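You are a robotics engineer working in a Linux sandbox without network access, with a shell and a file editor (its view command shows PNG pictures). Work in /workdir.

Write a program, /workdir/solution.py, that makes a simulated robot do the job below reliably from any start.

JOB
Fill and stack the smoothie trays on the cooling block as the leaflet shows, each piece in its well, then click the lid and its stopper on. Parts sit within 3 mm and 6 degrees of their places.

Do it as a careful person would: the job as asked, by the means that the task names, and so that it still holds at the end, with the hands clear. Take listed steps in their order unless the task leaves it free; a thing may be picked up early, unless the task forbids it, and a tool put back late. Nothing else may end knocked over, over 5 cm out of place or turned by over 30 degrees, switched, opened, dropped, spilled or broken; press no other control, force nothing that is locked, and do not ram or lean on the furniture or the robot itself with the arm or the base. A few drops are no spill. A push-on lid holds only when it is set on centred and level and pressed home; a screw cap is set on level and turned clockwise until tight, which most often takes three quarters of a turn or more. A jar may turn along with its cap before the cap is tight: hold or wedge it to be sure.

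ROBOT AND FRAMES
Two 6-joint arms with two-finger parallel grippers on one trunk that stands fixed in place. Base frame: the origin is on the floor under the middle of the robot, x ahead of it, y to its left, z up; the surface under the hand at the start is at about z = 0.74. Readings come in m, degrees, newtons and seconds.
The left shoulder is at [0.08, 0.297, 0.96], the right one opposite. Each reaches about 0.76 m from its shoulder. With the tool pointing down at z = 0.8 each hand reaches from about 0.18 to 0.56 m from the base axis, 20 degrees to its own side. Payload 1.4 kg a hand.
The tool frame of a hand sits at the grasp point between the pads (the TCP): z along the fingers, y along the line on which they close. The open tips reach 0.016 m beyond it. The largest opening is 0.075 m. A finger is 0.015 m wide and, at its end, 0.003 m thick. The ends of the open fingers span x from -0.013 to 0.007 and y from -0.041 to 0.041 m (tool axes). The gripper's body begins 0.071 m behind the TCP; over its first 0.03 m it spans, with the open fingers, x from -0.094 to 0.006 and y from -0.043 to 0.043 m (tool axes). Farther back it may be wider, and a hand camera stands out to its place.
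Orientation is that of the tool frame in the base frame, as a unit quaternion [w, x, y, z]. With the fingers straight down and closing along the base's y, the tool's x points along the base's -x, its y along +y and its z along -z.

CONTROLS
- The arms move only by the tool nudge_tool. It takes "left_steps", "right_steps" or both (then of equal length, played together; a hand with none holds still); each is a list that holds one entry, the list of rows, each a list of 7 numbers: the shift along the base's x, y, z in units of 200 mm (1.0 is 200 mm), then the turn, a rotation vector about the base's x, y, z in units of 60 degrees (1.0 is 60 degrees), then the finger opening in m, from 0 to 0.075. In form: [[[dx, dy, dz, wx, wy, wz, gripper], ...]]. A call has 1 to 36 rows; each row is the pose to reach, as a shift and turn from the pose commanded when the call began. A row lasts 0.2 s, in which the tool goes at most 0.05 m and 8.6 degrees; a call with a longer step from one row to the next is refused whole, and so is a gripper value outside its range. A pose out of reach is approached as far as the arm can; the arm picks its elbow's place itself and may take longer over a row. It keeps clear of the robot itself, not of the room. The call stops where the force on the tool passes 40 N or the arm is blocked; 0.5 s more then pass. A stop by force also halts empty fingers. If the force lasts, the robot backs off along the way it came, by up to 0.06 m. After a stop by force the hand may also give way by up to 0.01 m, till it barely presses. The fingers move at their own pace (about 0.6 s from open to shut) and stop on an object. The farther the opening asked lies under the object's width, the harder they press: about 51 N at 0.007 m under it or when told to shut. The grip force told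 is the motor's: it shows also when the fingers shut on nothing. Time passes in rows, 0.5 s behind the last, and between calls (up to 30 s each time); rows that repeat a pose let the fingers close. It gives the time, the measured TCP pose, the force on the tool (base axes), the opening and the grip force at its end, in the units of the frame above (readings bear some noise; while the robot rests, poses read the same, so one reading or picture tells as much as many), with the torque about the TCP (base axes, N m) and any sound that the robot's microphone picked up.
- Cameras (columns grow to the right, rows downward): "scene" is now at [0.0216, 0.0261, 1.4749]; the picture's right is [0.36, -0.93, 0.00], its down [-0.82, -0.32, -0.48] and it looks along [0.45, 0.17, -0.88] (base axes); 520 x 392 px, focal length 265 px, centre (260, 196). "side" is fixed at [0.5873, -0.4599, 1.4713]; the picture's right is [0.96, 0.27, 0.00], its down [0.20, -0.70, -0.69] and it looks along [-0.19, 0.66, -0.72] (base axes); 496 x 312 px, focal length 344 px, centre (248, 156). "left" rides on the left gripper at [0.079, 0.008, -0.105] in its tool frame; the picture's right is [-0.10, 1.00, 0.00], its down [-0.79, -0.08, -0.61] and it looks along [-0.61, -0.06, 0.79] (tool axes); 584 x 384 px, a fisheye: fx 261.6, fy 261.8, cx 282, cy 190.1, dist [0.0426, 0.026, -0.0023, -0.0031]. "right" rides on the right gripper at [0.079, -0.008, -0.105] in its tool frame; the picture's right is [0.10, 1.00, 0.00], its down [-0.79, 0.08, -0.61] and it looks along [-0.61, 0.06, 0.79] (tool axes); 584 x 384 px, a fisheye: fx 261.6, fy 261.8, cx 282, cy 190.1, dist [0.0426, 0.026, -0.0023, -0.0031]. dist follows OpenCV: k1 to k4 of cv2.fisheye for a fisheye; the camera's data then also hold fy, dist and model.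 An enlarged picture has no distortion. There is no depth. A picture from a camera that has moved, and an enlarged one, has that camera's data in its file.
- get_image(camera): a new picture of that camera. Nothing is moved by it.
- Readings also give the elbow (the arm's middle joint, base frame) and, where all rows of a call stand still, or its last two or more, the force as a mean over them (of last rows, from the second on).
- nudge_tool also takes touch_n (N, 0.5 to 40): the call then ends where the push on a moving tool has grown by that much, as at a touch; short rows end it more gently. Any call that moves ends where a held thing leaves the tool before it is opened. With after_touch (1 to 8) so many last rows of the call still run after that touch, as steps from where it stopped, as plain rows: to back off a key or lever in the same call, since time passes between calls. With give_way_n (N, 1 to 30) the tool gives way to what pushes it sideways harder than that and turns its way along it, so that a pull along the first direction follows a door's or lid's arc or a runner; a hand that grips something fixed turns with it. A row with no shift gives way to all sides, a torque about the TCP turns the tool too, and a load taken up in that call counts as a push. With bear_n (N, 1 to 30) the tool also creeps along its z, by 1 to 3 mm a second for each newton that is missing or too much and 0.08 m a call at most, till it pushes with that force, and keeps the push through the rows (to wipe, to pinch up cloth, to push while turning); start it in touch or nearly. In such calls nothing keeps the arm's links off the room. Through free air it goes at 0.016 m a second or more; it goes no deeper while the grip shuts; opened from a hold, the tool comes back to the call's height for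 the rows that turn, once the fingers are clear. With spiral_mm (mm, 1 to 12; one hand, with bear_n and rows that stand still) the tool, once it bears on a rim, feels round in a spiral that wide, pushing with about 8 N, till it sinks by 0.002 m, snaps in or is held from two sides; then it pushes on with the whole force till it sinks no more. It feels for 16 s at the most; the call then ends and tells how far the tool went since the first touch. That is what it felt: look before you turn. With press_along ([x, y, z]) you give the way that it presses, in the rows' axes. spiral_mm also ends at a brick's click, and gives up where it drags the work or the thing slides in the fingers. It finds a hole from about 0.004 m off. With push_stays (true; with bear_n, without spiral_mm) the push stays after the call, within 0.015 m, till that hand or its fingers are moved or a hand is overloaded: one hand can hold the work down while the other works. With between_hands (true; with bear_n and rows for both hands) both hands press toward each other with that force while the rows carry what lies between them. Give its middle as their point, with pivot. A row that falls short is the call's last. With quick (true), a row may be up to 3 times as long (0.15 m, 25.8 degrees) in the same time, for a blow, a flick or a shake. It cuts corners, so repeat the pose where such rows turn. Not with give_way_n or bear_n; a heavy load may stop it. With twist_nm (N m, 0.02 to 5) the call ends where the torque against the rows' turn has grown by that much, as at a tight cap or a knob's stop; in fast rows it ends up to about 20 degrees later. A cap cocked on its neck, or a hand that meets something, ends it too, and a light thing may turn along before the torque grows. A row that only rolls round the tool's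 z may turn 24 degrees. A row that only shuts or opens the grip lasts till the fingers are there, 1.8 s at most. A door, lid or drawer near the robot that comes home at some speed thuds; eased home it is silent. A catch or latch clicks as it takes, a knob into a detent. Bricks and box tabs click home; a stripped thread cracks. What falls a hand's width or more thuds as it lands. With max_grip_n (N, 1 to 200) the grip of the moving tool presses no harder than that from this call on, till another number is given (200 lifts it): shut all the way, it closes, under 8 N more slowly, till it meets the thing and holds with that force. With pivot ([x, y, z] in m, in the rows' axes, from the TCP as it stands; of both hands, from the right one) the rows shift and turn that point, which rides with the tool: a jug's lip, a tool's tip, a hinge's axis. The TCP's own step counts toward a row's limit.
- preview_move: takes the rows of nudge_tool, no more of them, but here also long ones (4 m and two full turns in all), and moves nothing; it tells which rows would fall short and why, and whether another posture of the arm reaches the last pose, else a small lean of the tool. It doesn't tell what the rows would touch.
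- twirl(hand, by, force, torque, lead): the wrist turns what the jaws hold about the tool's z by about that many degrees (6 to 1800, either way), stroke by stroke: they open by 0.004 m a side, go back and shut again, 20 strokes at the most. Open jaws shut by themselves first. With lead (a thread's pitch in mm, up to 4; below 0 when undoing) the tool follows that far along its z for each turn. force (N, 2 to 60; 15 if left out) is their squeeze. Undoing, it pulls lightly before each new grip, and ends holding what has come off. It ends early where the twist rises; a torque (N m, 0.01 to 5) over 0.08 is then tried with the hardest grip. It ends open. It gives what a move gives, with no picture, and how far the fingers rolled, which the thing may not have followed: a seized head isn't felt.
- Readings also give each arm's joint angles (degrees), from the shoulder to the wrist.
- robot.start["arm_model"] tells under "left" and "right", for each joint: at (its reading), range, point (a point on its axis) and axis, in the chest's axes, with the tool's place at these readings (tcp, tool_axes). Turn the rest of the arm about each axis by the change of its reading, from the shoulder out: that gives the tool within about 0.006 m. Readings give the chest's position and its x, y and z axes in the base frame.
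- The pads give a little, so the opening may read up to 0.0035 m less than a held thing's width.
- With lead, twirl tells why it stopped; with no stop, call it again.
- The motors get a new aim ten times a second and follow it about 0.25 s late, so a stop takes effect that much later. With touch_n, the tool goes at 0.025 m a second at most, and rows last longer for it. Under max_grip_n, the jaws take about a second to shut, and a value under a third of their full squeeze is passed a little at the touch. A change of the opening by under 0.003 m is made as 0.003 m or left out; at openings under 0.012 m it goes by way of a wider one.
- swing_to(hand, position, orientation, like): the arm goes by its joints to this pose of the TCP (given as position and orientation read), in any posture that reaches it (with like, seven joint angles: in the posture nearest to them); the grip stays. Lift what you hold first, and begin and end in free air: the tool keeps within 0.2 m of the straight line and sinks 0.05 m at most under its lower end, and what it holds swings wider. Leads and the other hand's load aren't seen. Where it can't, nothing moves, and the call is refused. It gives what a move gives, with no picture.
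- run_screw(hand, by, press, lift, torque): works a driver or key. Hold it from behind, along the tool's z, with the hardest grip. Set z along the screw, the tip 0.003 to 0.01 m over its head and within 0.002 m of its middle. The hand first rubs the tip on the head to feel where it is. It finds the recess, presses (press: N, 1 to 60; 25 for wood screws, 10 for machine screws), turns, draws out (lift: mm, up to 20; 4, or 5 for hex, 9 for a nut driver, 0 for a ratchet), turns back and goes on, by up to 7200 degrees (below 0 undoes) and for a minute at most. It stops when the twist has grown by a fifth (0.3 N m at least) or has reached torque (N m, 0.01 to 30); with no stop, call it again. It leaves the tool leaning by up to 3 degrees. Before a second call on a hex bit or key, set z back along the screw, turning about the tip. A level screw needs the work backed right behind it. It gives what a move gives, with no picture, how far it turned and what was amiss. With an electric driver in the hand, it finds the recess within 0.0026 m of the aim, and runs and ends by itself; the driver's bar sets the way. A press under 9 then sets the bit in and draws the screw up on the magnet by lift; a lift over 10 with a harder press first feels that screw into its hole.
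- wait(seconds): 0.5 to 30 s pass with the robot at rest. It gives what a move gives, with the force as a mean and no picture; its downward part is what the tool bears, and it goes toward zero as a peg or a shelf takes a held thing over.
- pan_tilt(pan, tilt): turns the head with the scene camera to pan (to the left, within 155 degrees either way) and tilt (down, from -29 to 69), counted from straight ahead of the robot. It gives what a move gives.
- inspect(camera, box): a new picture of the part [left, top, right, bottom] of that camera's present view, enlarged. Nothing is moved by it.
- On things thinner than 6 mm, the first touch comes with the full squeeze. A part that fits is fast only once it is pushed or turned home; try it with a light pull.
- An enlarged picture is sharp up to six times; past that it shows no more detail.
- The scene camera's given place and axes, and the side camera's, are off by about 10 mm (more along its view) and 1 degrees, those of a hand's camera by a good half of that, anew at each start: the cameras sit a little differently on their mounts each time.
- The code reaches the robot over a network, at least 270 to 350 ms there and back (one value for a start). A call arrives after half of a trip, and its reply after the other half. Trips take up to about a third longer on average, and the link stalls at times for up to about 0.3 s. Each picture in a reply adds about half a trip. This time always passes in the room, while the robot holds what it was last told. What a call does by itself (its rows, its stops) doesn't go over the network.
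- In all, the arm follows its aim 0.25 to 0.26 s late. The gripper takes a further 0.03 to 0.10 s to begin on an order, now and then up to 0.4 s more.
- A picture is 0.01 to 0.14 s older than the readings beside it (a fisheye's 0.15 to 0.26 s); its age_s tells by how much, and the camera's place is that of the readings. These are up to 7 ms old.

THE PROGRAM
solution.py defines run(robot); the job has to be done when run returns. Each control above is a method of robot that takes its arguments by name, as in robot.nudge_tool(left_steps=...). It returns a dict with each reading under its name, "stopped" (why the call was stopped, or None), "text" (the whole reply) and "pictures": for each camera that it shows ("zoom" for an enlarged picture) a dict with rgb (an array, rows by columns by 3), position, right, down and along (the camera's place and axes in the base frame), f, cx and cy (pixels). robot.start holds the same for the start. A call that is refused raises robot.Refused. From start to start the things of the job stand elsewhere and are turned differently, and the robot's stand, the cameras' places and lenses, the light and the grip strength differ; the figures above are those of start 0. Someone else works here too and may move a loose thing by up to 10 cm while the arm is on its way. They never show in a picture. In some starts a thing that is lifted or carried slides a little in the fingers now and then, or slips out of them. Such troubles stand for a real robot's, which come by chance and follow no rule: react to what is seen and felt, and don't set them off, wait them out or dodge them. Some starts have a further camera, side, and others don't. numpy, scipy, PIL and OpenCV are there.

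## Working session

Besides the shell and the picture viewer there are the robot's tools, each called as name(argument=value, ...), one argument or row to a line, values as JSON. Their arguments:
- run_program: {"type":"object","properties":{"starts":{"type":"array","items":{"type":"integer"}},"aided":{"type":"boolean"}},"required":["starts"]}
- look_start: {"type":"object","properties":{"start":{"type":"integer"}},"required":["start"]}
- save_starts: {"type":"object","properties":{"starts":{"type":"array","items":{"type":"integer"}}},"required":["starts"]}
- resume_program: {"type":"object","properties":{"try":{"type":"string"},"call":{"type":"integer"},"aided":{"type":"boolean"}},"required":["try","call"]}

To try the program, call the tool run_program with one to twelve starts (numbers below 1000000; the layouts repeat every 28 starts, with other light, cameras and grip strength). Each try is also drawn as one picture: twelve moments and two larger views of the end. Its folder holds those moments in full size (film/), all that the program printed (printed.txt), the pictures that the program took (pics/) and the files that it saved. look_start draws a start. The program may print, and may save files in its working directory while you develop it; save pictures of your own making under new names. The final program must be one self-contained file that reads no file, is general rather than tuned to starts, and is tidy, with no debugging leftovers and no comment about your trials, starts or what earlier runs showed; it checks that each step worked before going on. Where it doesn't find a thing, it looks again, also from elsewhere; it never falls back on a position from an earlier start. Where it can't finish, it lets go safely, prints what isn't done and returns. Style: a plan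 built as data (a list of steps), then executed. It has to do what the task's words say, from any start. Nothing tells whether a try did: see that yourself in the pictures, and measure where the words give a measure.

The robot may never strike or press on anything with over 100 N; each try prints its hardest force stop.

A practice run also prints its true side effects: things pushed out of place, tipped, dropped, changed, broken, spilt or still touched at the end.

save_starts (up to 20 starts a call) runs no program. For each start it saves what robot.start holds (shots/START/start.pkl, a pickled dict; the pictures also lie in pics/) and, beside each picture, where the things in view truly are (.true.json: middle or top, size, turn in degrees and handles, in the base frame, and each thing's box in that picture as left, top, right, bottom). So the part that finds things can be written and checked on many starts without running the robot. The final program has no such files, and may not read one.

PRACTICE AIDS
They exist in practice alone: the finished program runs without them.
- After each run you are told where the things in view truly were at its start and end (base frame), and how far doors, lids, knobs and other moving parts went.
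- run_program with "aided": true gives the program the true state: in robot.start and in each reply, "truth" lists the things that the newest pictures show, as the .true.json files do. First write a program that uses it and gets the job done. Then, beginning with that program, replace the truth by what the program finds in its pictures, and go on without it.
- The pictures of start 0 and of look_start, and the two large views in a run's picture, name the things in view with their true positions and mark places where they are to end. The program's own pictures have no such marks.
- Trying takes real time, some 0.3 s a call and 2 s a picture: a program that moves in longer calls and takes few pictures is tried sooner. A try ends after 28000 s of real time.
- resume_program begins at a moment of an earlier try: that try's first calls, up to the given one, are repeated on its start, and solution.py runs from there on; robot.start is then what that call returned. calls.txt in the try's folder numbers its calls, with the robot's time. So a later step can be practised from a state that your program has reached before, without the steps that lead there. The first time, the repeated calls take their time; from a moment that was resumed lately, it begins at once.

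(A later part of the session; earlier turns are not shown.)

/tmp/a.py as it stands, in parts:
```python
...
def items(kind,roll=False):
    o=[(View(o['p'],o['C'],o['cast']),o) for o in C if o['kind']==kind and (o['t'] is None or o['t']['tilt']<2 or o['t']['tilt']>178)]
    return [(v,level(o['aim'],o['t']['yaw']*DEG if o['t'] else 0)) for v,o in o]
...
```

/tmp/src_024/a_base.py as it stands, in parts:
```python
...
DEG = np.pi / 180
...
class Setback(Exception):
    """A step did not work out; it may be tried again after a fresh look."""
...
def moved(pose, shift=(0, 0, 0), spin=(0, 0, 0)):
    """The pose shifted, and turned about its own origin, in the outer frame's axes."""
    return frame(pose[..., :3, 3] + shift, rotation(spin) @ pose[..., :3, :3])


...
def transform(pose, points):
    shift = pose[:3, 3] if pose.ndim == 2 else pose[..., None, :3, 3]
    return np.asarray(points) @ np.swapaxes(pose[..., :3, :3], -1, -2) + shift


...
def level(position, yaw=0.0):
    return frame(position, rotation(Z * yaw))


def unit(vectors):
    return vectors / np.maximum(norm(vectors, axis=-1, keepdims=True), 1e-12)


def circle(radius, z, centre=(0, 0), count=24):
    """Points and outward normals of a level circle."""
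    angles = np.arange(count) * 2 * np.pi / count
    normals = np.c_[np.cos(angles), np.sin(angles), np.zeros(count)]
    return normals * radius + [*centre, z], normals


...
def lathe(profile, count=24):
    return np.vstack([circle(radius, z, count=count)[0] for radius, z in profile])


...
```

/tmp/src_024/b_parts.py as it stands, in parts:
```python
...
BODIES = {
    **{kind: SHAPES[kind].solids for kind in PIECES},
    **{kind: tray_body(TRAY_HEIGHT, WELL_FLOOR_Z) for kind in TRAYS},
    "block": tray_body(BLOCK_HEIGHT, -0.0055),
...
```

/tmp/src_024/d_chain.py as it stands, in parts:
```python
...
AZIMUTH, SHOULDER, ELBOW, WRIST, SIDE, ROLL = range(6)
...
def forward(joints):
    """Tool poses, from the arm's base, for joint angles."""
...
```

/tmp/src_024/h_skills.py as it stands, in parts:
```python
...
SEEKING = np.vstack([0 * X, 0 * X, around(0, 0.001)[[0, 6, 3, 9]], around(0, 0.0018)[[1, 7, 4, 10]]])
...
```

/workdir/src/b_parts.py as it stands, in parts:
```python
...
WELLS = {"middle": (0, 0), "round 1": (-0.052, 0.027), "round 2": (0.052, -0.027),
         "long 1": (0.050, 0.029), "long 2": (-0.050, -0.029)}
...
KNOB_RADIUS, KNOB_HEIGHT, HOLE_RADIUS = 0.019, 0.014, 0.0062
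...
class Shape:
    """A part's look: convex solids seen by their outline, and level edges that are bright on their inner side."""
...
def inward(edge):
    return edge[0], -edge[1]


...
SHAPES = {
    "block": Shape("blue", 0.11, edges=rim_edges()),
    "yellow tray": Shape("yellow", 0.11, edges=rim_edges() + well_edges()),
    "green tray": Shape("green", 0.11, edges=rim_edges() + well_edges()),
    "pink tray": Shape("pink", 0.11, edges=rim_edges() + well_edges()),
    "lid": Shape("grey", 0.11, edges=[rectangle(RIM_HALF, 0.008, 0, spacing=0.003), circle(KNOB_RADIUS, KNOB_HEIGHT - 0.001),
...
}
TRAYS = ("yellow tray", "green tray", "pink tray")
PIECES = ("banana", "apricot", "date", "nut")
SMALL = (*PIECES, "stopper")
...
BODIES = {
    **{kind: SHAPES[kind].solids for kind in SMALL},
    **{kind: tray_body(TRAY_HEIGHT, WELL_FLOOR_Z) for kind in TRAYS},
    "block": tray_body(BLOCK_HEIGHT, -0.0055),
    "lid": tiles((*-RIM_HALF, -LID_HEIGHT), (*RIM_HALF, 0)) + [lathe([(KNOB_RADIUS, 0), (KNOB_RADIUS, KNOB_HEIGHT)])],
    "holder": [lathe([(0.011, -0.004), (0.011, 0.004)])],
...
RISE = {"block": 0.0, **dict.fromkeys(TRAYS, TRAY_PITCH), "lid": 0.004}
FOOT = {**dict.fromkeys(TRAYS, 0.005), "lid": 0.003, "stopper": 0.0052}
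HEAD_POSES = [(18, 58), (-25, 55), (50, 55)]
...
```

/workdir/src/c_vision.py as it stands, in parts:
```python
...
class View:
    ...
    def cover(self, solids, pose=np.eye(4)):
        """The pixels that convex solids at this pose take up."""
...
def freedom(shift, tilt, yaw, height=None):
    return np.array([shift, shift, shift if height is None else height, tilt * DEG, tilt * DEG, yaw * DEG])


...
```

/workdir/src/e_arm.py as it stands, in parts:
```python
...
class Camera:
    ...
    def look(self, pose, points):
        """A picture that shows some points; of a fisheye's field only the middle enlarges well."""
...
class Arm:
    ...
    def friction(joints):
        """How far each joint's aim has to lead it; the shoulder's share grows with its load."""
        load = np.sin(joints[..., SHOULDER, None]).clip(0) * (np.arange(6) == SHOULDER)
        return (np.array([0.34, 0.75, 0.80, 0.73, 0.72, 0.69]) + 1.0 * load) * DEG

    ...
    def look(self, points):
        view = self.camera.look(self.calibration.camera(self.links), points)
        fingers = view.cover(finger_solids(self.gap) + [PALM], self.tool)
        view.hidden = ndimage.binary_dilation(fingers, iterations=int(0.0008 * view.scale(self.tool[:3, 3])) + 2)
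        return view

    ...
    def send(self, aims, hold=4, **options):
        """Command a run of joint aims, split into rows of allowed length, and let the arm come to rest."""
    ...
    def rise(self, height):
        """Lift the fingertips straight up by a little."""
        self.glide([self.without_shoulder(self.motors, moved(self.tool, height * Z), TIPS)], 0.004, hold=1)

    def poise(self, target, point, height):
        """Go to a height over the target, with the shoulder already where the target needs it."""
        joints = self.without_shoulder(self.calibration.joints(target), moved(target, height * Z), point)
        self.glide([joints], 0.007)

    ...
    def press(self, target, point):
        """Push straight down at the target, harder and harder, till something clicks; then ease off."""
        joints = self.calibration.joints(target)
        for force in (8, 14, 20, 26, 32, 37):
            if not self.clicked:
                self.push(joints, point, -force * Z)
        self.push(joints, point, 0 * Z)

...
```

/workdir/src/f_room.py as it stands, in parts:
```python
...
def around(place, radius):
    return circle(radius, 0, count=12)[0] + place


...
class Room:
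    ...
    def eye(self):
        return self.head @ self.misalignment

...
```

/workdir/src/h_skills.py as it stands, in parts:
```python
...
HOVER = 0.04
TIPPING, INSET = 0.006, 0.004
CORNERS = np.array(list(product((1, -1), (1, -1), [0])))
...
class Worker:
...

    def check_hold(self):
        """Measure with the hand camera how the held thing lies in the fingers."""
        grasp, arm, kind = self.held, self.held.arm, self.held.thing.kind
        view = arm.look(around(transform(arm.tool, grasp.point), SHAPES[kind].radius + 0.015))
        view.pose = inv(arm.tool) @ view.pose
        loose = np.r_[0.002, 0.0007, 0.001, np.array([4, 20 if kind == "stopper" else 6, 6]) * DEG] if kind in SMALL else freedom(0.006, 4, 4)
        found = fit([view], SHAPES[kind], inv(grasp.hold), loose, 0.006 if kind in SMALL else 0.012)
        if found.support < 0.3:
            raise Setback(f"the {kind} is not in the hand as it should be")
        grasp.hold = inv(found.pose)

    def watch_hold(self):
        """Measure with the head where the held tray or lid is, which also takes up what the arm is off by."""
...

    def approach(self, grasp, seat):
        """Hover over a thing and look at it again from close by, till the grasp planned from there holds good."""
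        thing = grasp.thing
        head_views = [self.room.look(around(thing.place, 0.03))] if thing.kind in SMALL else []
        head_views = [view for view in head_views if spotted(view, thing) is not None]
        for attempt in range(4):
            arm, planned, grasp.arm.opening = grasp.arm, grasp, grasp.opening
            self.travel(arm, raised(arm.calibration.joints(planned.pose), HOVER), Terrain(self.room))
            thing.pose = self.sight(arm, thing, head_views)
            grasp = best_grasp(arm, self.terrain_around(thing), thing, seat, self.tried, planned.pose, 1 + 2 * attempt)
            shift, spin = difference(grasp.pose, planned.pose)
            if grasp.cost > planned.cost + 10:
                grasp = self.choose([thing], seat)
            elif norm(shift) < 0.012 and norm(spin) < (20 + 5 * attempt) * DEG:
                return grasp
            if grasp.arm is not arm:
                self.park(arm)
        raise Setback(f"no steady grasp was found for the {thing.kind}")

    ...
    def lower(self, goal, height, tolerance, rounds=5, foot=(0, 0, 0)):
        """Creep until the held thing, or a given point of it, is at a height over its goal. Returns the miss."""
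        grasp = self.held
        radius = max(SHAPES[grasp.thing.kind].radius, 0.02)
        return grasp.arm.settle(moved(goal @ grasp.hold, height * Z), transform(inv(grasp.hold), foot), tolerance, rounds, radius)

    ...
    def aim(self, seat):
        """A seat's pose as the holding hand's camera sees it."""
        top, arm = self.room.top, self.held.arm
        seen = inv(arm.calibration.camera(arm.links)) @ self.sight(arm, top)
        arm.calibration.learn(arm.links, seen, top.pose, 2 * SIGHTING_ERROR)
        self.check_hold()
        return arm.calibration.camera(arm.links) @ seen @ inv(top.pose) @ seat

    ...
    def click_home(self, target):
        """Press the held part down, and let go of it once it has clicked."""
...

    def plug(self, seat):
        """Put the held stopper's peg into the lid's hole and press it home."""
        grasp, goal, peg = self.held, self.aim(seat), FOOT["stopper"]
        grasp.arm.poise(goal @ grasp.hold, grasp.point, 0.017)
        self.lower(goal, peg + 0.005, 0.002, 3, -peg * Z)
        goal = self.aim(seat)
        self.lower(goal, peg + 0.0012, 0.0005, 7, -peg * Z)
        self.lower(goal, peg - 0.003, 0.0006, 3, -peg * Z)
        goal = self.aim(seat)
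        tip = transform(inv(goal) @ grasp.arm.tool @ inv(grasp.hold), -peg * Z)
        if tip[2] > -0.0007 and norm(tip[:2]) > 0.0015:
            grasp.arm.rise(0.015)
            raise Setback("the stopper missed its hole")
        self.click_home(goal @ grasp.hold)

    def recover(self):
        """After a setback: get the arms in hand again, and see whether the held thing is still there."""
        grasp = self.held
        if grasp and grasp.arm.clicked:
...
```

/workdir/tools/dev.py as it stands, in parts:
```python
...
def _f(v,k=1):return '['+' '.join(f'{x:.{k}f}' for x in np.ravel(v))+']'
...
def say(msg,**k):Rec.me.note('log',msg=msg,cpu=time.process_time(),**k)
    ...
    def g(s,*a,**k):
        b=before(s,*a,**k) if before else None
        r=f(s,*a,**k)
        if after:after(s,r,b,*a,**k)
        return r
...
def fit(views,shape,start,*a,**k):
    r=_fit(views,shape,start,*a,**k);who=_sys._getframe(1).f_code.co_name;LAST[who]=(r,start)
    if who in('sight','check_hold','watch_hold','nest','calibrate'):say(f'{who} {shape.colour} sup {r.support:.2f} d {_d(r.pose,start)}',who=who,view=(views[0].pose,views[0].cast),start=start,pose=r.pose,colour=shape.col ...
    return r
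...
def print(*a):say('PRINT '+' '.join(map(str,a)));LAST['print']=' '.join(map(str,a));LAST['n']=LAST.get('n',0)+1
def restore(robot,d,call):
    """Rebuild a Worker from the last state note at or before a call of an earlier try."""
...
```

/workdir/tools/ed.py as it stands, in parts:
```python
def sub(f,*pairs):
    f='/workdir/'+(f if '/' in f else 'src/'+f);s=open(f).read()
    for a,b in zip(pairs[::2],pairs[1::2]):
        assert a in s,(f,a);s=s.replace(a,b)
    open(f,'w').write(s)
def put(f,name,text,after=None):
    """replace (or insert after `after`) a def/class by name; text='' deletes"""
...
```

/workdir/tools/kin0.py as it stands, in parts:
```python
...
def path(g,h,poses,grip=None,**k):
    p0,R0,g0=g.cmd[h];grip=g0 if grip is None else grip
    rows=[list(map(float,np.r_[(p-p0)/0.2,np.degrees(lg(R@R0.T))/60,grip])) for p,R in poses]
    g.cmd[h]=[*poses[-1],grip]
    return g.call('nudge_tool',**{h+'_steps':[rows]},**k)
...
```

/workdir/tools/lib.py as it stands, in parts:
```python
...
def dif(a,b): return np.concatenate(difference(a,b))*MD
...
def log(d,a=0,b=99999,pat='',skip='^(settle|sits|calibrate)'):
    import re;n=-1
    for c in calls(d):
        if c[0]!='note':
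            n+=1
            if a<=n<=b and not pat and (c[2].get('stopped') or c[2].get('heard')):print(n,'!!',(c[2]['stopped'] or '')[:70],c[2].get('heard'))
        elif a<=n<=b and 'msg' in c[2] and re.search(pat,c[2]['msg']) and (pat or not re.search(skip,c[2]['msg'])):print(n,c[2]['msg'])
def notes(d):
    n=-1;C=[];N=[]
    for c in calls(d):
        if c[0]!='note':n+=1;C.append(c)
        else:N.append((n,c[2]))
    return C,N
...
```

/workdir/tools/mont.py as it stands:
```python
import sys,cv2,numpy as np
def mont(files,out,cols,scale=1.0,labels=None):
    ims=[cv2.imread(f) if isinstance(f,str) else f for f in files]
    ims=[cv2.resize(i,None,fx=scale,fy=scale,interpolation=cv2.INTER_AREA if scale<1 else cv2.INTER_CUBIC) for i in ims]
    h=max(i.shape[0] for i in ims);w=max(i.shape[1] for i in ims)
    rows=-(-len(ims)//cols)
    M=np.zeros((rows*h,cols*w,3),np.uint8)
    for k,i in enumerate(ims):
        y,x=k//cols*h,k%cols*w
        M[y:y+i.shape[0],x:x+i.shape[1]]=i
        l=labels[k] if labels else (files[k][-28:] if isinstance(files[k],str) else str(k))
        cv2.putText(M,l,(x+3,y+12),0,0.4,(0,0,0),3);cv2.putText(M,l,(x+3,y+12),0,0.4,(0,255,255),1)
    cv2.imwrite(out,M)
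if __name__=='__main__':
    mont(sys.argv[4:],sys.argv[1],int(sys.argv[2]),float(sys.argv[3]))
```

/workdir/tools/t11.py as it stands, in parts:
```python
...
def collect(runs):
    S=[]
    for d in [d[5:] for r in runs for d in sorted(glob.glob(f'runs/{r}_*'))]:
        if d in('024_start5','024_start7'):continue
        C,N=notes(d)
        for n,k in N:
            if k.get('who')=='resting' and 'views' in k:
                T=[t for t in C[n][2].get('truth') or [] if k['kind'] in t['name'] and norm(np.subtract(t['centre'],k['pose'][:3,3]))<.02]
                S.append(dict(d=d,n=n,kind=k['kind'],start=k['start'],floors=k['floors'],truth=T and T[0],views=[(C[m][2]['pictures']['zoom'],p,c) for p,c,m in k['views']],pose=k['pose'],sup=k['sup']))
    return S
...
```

View /workdir/v/a.png

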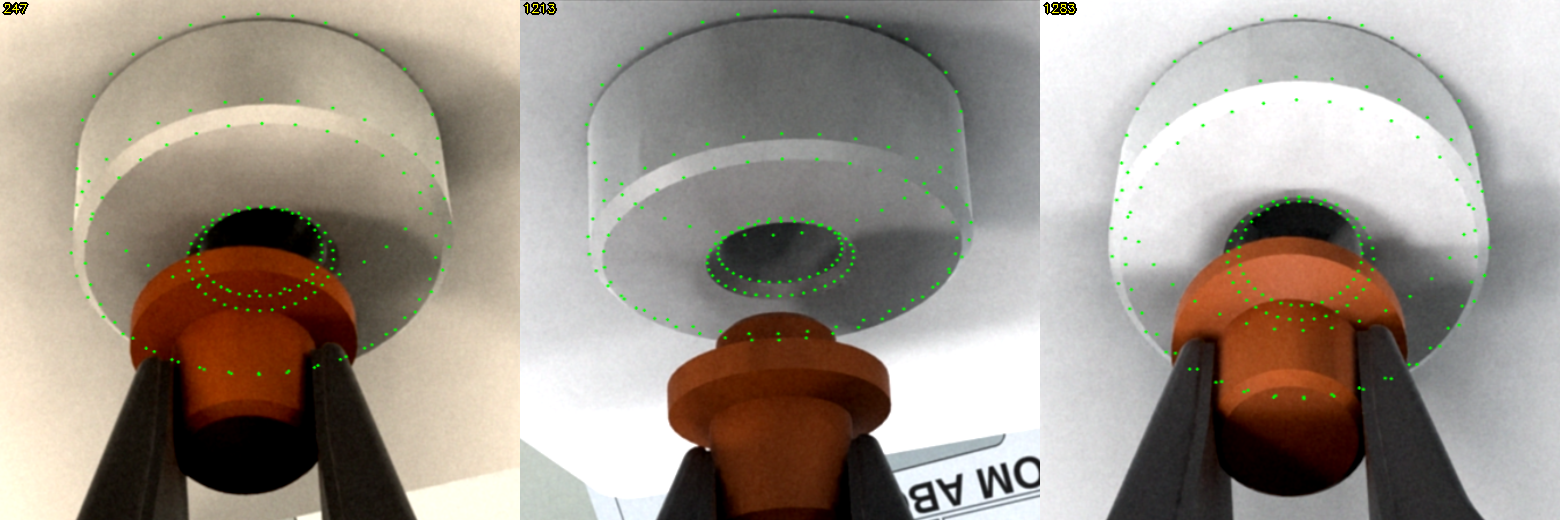

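```bash
cd /workdir && tools/r <<'E'
from ed import *
A='e_arm.py';H='h_skills.py'
sub('b_parts.py','"stopper": 0.0052}','"stopper": 0.0063}','''TRAYS = ("yellow''','''KNOB_RINGS = [circle(radius, z, count=60) for radius, z in ((KNOB_RADIUS, -KNOB_HEIGHT), (KNOB_RADIUS, -0.0014), (0.0176, 0), (0.0073, 0))]
KNOB = Shape("grey", KNOB_RADIUS, edges=KNOB_RINGS + [inward(ring) for ring in KNOB_RINGS], roughness=0.00012)
TRAYS = ("yellow''','**{kind: SHAPES[kind].solids for kind in SMALL},','''**{kind: SHAPES[kind].solids for kind in PIECES},
    "stopper": SHAPES["stopper"].solids + [lathe([(0.005, -0.0063), (0.006, 0)])],''')
put(A,'dip','''    def drift(self, point, depth):
        """How far a point of the tool goes sideways as the shoulder alone lets it down by some depth."""
        way = transform(forward(self.motors + 1e-5 * np.eye(6)[SHOULDER]), point) - transform(forward(self.motors), point)
        return way * [1, 1, 0] * depth / -way[2]

    def dip(self):
        """Sink by about a centimetre on the shoulder's arc, which keeps the hand's aim better than a straight path."""
        start = self.motors + self.DROOP + self.friction(self.motors) * np.eye(6)[SHOULDER]
        self.send(np.linspace(start, start + 2 * DEG * np.eye(6)[SHOULDER], 7), hold=2)
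''','poise')
put(H,'check_hold','''    def check_hold(self):
        """Measure with the hand camera how the held thing lies in the fingers. Returns the view."""
        grasp, arm, kind = self.held, self.held.arm, self.held.thing.kind
        view = arm.look(around(transform(arm.tool, grasp.point), SHAPES[kind].radius + 0.015))
        eye, view.pose = view.pose, inv(arm.tool) @ view.pose
        loose = np.r_[0.002, 0.0007, 0.001, np.array([4, 20 if kind == "stopper" else 6, 6]) * DEG]
        found = fit([view], SHAPES[kind], inv(grasp.hold), *((loose, 0.006) if kind in SMALL else (freedom(0.006, 4, 4), 0.012)))
        if found.support < 0.3:
            raise Setback(f"the {kind} is not in the hand as it should be")
        grasp.hold, view.pose = inv(found.pose), eye
        return view
''')
put(H,'sight_hole','''    def sight_hole(self, goal):
        """The mouth of the lid's hole, measured in the same close view as the held stopper."""
        view, grasp = self.check_hold(), self.held
        stopper = view.cover(BODIES["stopper"], grasp.arm.tool @ inv(grasp.hold))
        view.hidden |= ndimage.binary_dilation(stopper, iterations=6)
        return fit([view], KNOB, goal, freedom(0.002, 0.1, 0.01), 0.003).pose
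''','close')
put(H,'plug','''    def plug(self, seat):
        """Put the held stopper's peg into the lid's hole, aiming a little differently after each miss, and press it home."""
        grasp, arm, goal, peg = self.held, self.held.arm, self.aim(seat), FOOT["stopper"]
        for _ in range(4):
            arm.poise(goal @ grasp.hold, grasp.point, peg + 0.010)
            self.lower(goal, peg + 0.004, 0.0015, 3, -peg * Z)
            aside = SEEKING[self.misses % len(SEEKING)] - arm.drift(grasp.point, 0.002)
            self.misses += 1
            goal = self.sight_hole(goal)
            self.lower(moved(goal, aside), peg + 0.002, 0.0004, 8, -peg * Z)
            arm.dip()
            goal = self.sight_hole(goal)
            tip = transform(inv(goal) @ arm.tool @ inv(grasp.hold), -peg * Z)
            if tip[2] < -0.001 or arm.clicked:
                return self.click_home(goal @ grasp.hold)
            arm.rise(0.012)
        raise Setback("the stopper missed its hole")
''')
sub(H,'TIPPING, INSET','SEEKING = np.vstack([0 * X, 0 * X, around(0, 0.0005)[[0, 6, 3, 9]], 0 * X, around(0, 0.001)[[0, 6, 2, 8, 4, 10]]])\nTIPPING, INSET')
sub('tools/dev.py',"'nest','calibrate'","'nest','calibrate','sight_hole'")
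E
cat > tools/x4.py <<'E'

def experiment(robot):
    w,note=restore(robot,'026_start2',240);seat=note['goal']
    grasp, arm, goal, peg = w.held, w.held.arm, w.aim(seat), FOOT["stopper"]
    def tip(g):return (transform(arm.tool @ inv(grasp.hold), -peg * Z)-g[:3,3])*1e3
    for off in [(0,2),(0,-2),(2,0),(-2,0),(0,1.3),(0,-1.3),(1.3,0),(-1.3,0),(0,.7),(0,-.7),(.7,0),(-.7,0),(0,0)]:
        arm.poise(goal @ grasp.hold, grasp.point, peg + 0.010)
        w.lower(goal, peg + 0.004, 0.0015, 3, -peg * Z)
        aside = np.r_[off,0]/1e3 - arm.drift(grasp.point, 0.002)
        goal = w.sight_hole(goal)
        w.lower(moved(goal, aside), peg + 0.002, 0.0004, 8, -peg * Z);a=tip(goal)
        goal = w.sight_hole(goal);b=tip(goal)
        arm.dip()
        goal = w.sight_hole(goal);say(f'PECK {off} reckoned {_f(a,2)} seen {_f(b,2)} after {_f(tip(goal),2)} {arm.clicked}')
        if arm.clicked or off==(0,0):break
        arm.rise(0.012)
    arm.press(goal@grasp.hold,grasp.point);goal = w.sight_hole(goal);say(f'PECK home {_f(tip(goal),2)} {arm.clicked}')
E
tools/r tools/build.py tools/rec.py tools/dev.py tools/x4.py
```

```text
(no output)
```

resume_program(
  try="026_start2",
  call=240,
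)

```text
start 2: the program ran to its end; ended at 817 s after 164 calls; force stops 0; side effects: pack plug is still touched; picture: runs/027_start2/film.png
truly, at the start (base frame, m): cooling block middle [0.48, 0.178, 0.755], turned -89.0 degrees; yellow freezer tray middle [0.575, 0.57, 0.768], turned -90.0 degrees; banana round middle [0.432, -0.137, 0.76], turned 10.0 degrees; banana round middle [0.429, -0.079, 0.76], turned 13.0 degrees; banana round middle [0.432, -0.022, 0.76], turned 11.0 degrees; large date middle [0.325, -0.136, 0.748], turned -89.0 degrees; large date middle [0.483, -0.126, 0.758], turned 104.0 degrees; green freezer tray middle [0.393, 0.363, 0.768], turned -8.0 degrees; banana round middle [0.324, 0.071, 0.75], turned -22.0 degrees; dried apricot middle [0.377, -0.081, 0.758], turned -10.0 degrees; banana round middle [0.343, -0.207, 0.76], turned 114.0 degrees; brazil nut middle [0.485, -0.19, 0.758], turned -1.0 degrees; brazil nut middle [0.603, -0.209, 0.758], turned 152.0 degrees; pink freezer tray middle [0.415, 0.57, 0.768], turned -90.0 degrees; dried apricot middle [0.323, -0.003, 0.752], turned 67.0 degrees; banana round middle [0.426, 0.043, 0.76], turned 2.0 degrees
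truly, at the end (base frame, m): cooling block middle [0.48, 0.178, 0.755], turned -89.0 degrees; yellow freezer tray middle [0.479, 0.179, 0.783], turned -90.0 degrees; banana round middle [0.432, -0.137, 0.76], turned 10.0 degrees; banana round middle [0.429, -0.079, 0.76], turned 13.0 degrees; banana round middle [0.432, -0.021, 0.76], turned 11.0 degrees; large date middle [0.325, -0.136, 0.748], turned -89.0 degrees; large date middle [0.483, -0.126, 0.758], turned 104.0 degrees; green freezer tray middle [0.48, 0.179, 0.814], turned -90.0 degrees; banana round middle [0.324, 0.071, 0.75], turned -22.0 degrees; dried apricot middle [0.377, -0.081, 0.758], turned -10.0 degrees; banana round middle [0.343, -0.207, 0.76], turned 114.0 degrees; brazil nut middle [0.485, -0.19, 0.758], turned -1.0 degrees; brazil nut middle [0.603, -0.209, 0.758], turned 152.0 degrees; pink freezer tray middle [0.48, 0.178, 0.845], turned -90.0 degrees; dried apricot middle [0.322, -0.003, 0.752], turned 67.0 degrees; banana round middle [0.426, 0.043, 0.76], turned 2.0 degrees
cpu 4 prints None
```

```bash
cd /workdir && tools/r <<'E' | cut -c1-330
from lib import *
log('027_start2',0,400,pat='PECK|PRINT|press');log('027_start2',0,40,pat='sight_hole')
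E
```

```text
16 PECK (0, 2) reckoned [0.46 1.99 1.72] seen [0.91 1.61 1.83] after [0.80 1.58 0.75] False
27 PECK (0, -2) reckoned [0.22 -1.82 1.81] seen [-0.16 -1.91 2.15] after [-0.49 -1.84 0.89] False
41 PECK (2, 0) reckoned [2.56 -0.12 2.07] seen [2.07 0.31 1.60] after [1.95 0.37 0.80] False
54 PECK (-2, 0) reckoned [-1.78 -0.41 2.04] seen [-1.59 -0.65 2.13] after [-2.07 1.05 -3.49] False
64 PECK (0, 1.3) reckoned [0.41 1.56 1.97] seen [0.52 0.84 2.00] after [0.15 0.99 0.30] False
79 PECK (0, -1.3) reckoned [1.09 -1.21 2.01] seen [1.75 -1.13 2.54] after [1.32 -0.89 0.80] False
87 PECK (1.3, 0) reckoned [1.88 -0.25 1.62] seen [1.70 -0.80 1.80] after [1.39 -0.59 0.87] False
97 PECK (-1.3, 0) reckoned [-0.65 0.04 1.56] seen [-0.97 0.08 1.40] after [-2.21 0.83 -3.54] False
107 PECK (0, 0.7) reckoned [0.34 0.86 2.12] seen [0.13 0.86 2.17] after [-0.40 0.85 -0.32] False
116 PECK (0, -0.7) reckoned [0.24 -0.88 1.84] seen [0.18 -1.11 1.87] after [-0.04 -1.18 0.80] False
131 PECK (0.7, 0) reckoned [2.34 -0.56 1.97] seen [2.48 -0.44 2.50] after [2.26 -0.32 0.78] False
148 PECK (-0.7, 0) reckoned [0.90 0.76 3.44] seen [1.26 0.85 3.66] after [0.79 0.89 0.84] False
160 PECK (0, 0) reckoned [0.14 0.04 1.71] seen [0.12 0.52 1.90] after [-2.21 0.77 -3.57] False
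163 press True calls 3
164 PECK home [-1.85 0.75 -4.69] True
7 sight_hole grey sup 0.30 d [0.8 2.4 0.8 0.0 -0.0 -0.0]
14 sight_hole grey sup 0.30 d [-0.5 0.5 -0.0 0.0 -0.0 0.0]
16 sight_hole grey sup 0.31 d [0.3 -0.0 -0.4 0.0 -0.0 -0.0]
22 sight_hole grey sup 0.31 d [-0.2 -0.2 0.7 0.0 -0.0 -0.0]
25 sight_hole grey sup 0.29 d [0.4 0.0 -0.4 0.0 -0.0 0.0]
27 sight_hole grey sup 0.29 d [0.0 0.0 -0.3 0.0 -0.0 0.0]
31 sight_hole grey sup 0.27 d [-0.4 0.2 0.3 0.0 -0.0 0.0]
39 sight_hole grey sup 0.28 d [0.5 -0.4 0.5 0.0 -0.0 0.0]
```

```bash
cd /workdir && cat > tools/t13.py <<'E'
from lib import *
R={}
for d in [d[5:] for r in sys.argv[1:] for d in sorted(glob.glob(f'runs/{r}_*'))]:
    if d in('024_start5','024_start7','024_start10'):continue
    C,N=notes(d);cur=None;first=False;kind=None
    for n,k in N:
        m=k.get('msg','')
        if m.startswith('approach'):kind=m.split()[2];first=True
        if k.get('who')=='check_hold' and kind in SMALL:
            if first:dd=dif(k['pose'],k['start']);first=False;ray=unit(k['view'][0][:3,3]-k['pose'][:3,3]);hd=[dd[:3]@ray,dd[0],dd[2]]
        if m.startswith('lowered h 2.5'):
            T=k['goal']@k['state']['held'][4];cur=dict(kind=kind,to=unit((T[:3,:3]@ray)*[1,1,0]),hd=hd,off=np.array(m.split('[')[1][:-1].split(),float)[:3],goal=k['goal'],w=k['state']['held'][5])
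        if k.get('who')=='sits' and cur and norm(k['seat'][:3,3]-cur['goal'][:3,3])<.012:
            e=dif(k['pose'],k['seat'])[:3]-cur['off'];s=np.cross(Z,cur['to']);tr=[np.nan]*2
            T=[t for c in C[n-3:n+1] for t in c[2].get('truth') or []];P=[t for t in T if norm(np.subtract(t['centre'],k['seat'][:3,3]))<.02 and kind in t['name']];Q=[t for t in T if 'tray' in t['name'] and abs(t['centre'][2]-k['seat'][2,3])<.008 and norm(np.subtract(t['centre'],k['seat'][:3,3]))<.1]
            if P and Q:
                F=level(Q[0]['centre'],Q[0]['yaw']*DEG);t=min((P[0]['centre']-transform(F,[*w,0]) for w in WELLS.values()),key=norm)*1e3-cur['off'];tr=[t@cur['to'],t@s]
            R.setdefault((cur['kind'],cur['w']),[]).append([*cur['hd'],e@cur['to'],e@s,*tr]);R.setdefault((d,0),[]).append(R[cur['kind'],cur['w']][-1]);cur=None
print('hold: toward cam, x, z | head: toward, across | truth: toward, across')
for k,v in sorted(R.items()):print(k,len(v),np.nanmean(v,0).round(1),np.nanstd(v,0).round(1))
E
tools/r tools/t13.py 024 016
```

```text
hold: toward cam, x, z | head: toward, across | truth: toward, across
('016_start0', 0) 16 [-0.3 -0.4  0.1  0.4  0.2  0.3  0.4] [0.5 1.  0.5 1.  0.9 1.3 0.9]
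('016_start12', 0) 6 [-0.3  0.   0.3  0.   0.3 -0.4  0.2] [0.5 0.9 0.3 0.9 0.4 0.9 0.5]
('016_start3', 0) 17 [-0.3 -0.4  0.1  0.1  0.1  0.2  0.1] [0.7 1.6 0.3 1.  0.9 1.  1.1]
('016_start8', 0) 15 [-0.3 -0.1  0.3  0.7  0.2  0.2  0.3] [0.6 0.9 0.4 1.  0.9 1.  1. ]
('024_start18', 0) 5 [-0.4 -0.5  0.1 -0.8 -0.2  nan  nan] [0.7 1.8 0.5 1.  0.9 nan nan]
('024_start2', 0) 16 [-0.1 -0.2 -0.   0.1  0.   0.3  0.4] [0.7 1.7 0.6 1.3 1.  1.2 1.4]
('024_start21', 0) 11 [-0.1 -0.2  0.  -0.  -0.1 -0.4  0.1] [0.6 1.3 0.3 1.1 0.8 0.9 0.7]
('024_start23', 0) 18 [-0.3 -0.5 -0.1  0.4  0.6  0.2  0.7] [0.6 1.3 0.4 1.  1.1 1.1 1.2]
('024_start24', 0) 5 [0.  0.2 0.  0.2 0.2 0.6 0.3] [0.2 1.  0.6 0.4 0.4 0.7 0.5]
('024_start26', 0) 20 [ 0.2  0.9  0.3  0.2  0.4 -0.   0.6] [0.5 1.1 0.3 1.6 1.  1.5 1.2]
('apricot', np.float64(0.031)) 21 [-0.1  0.2  0.2  0.3  0.1 -0.   0.4] [0.7 1.6 0.4 1.5 1.1 1.5 1.4]
('banana', np.float64(0.031)) 53 [-0.2 -0.2  0.1 -0.   0.3  0.1  0.4] [0.6 1.2 0.5 0.8 0.8 0.9 0.9]
('date', np.float64(0.02)) 37 [-0.4 -0.4  0.2  1.1  0.4  1.3  0.6] [0.4 1.1 0.3 0.9 0.9 0.8 0.9]
('date', np.float64(0.04)) 1 [ 0.8  3.4  1.4 -3.2 -0.3 -2.9 -0.6] [0. 0. 0. 0. 0. 0. 0.]
('nut', np.float64(0.02)) 17 [ 0.1  0.1 -0.1 -0.7 -0.3 -0.7 -0. ] [0.8 1.9 0.4 0.6 1.1 0.8 1.3]/workdir/tools/t13.py:20: RuntimeWarning: Mean of empty slice
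  for k,v in sorted(R.items()):print(k,len(v),np.nanmean(v,0).round(1),np.nanstd(v,0).round(1))
numpy/lib/_nanfunctions_impl.py:2015: RuntimeWarning: Degrees of freedom <= 0 for slice.
  var = nanvar(a, axis=axis, dtype=dtype, out=out, ddof=ddof,
```

```bash
cd /workdir && wc -l src/*.py && ls
```

```text
  110 src/a_base.py
  137 src/b_parts.py
  310 src/c_vision.py
  106 src/d_chain.py
  210 src/e_arm.py
  316 src/f_room.py
  204 src/g_plan.py
  401 src/h_skills.py
   52 src/y_steps.py
 1846 total
pics
runs
shots
solution.py
src
start0
tools
v
```

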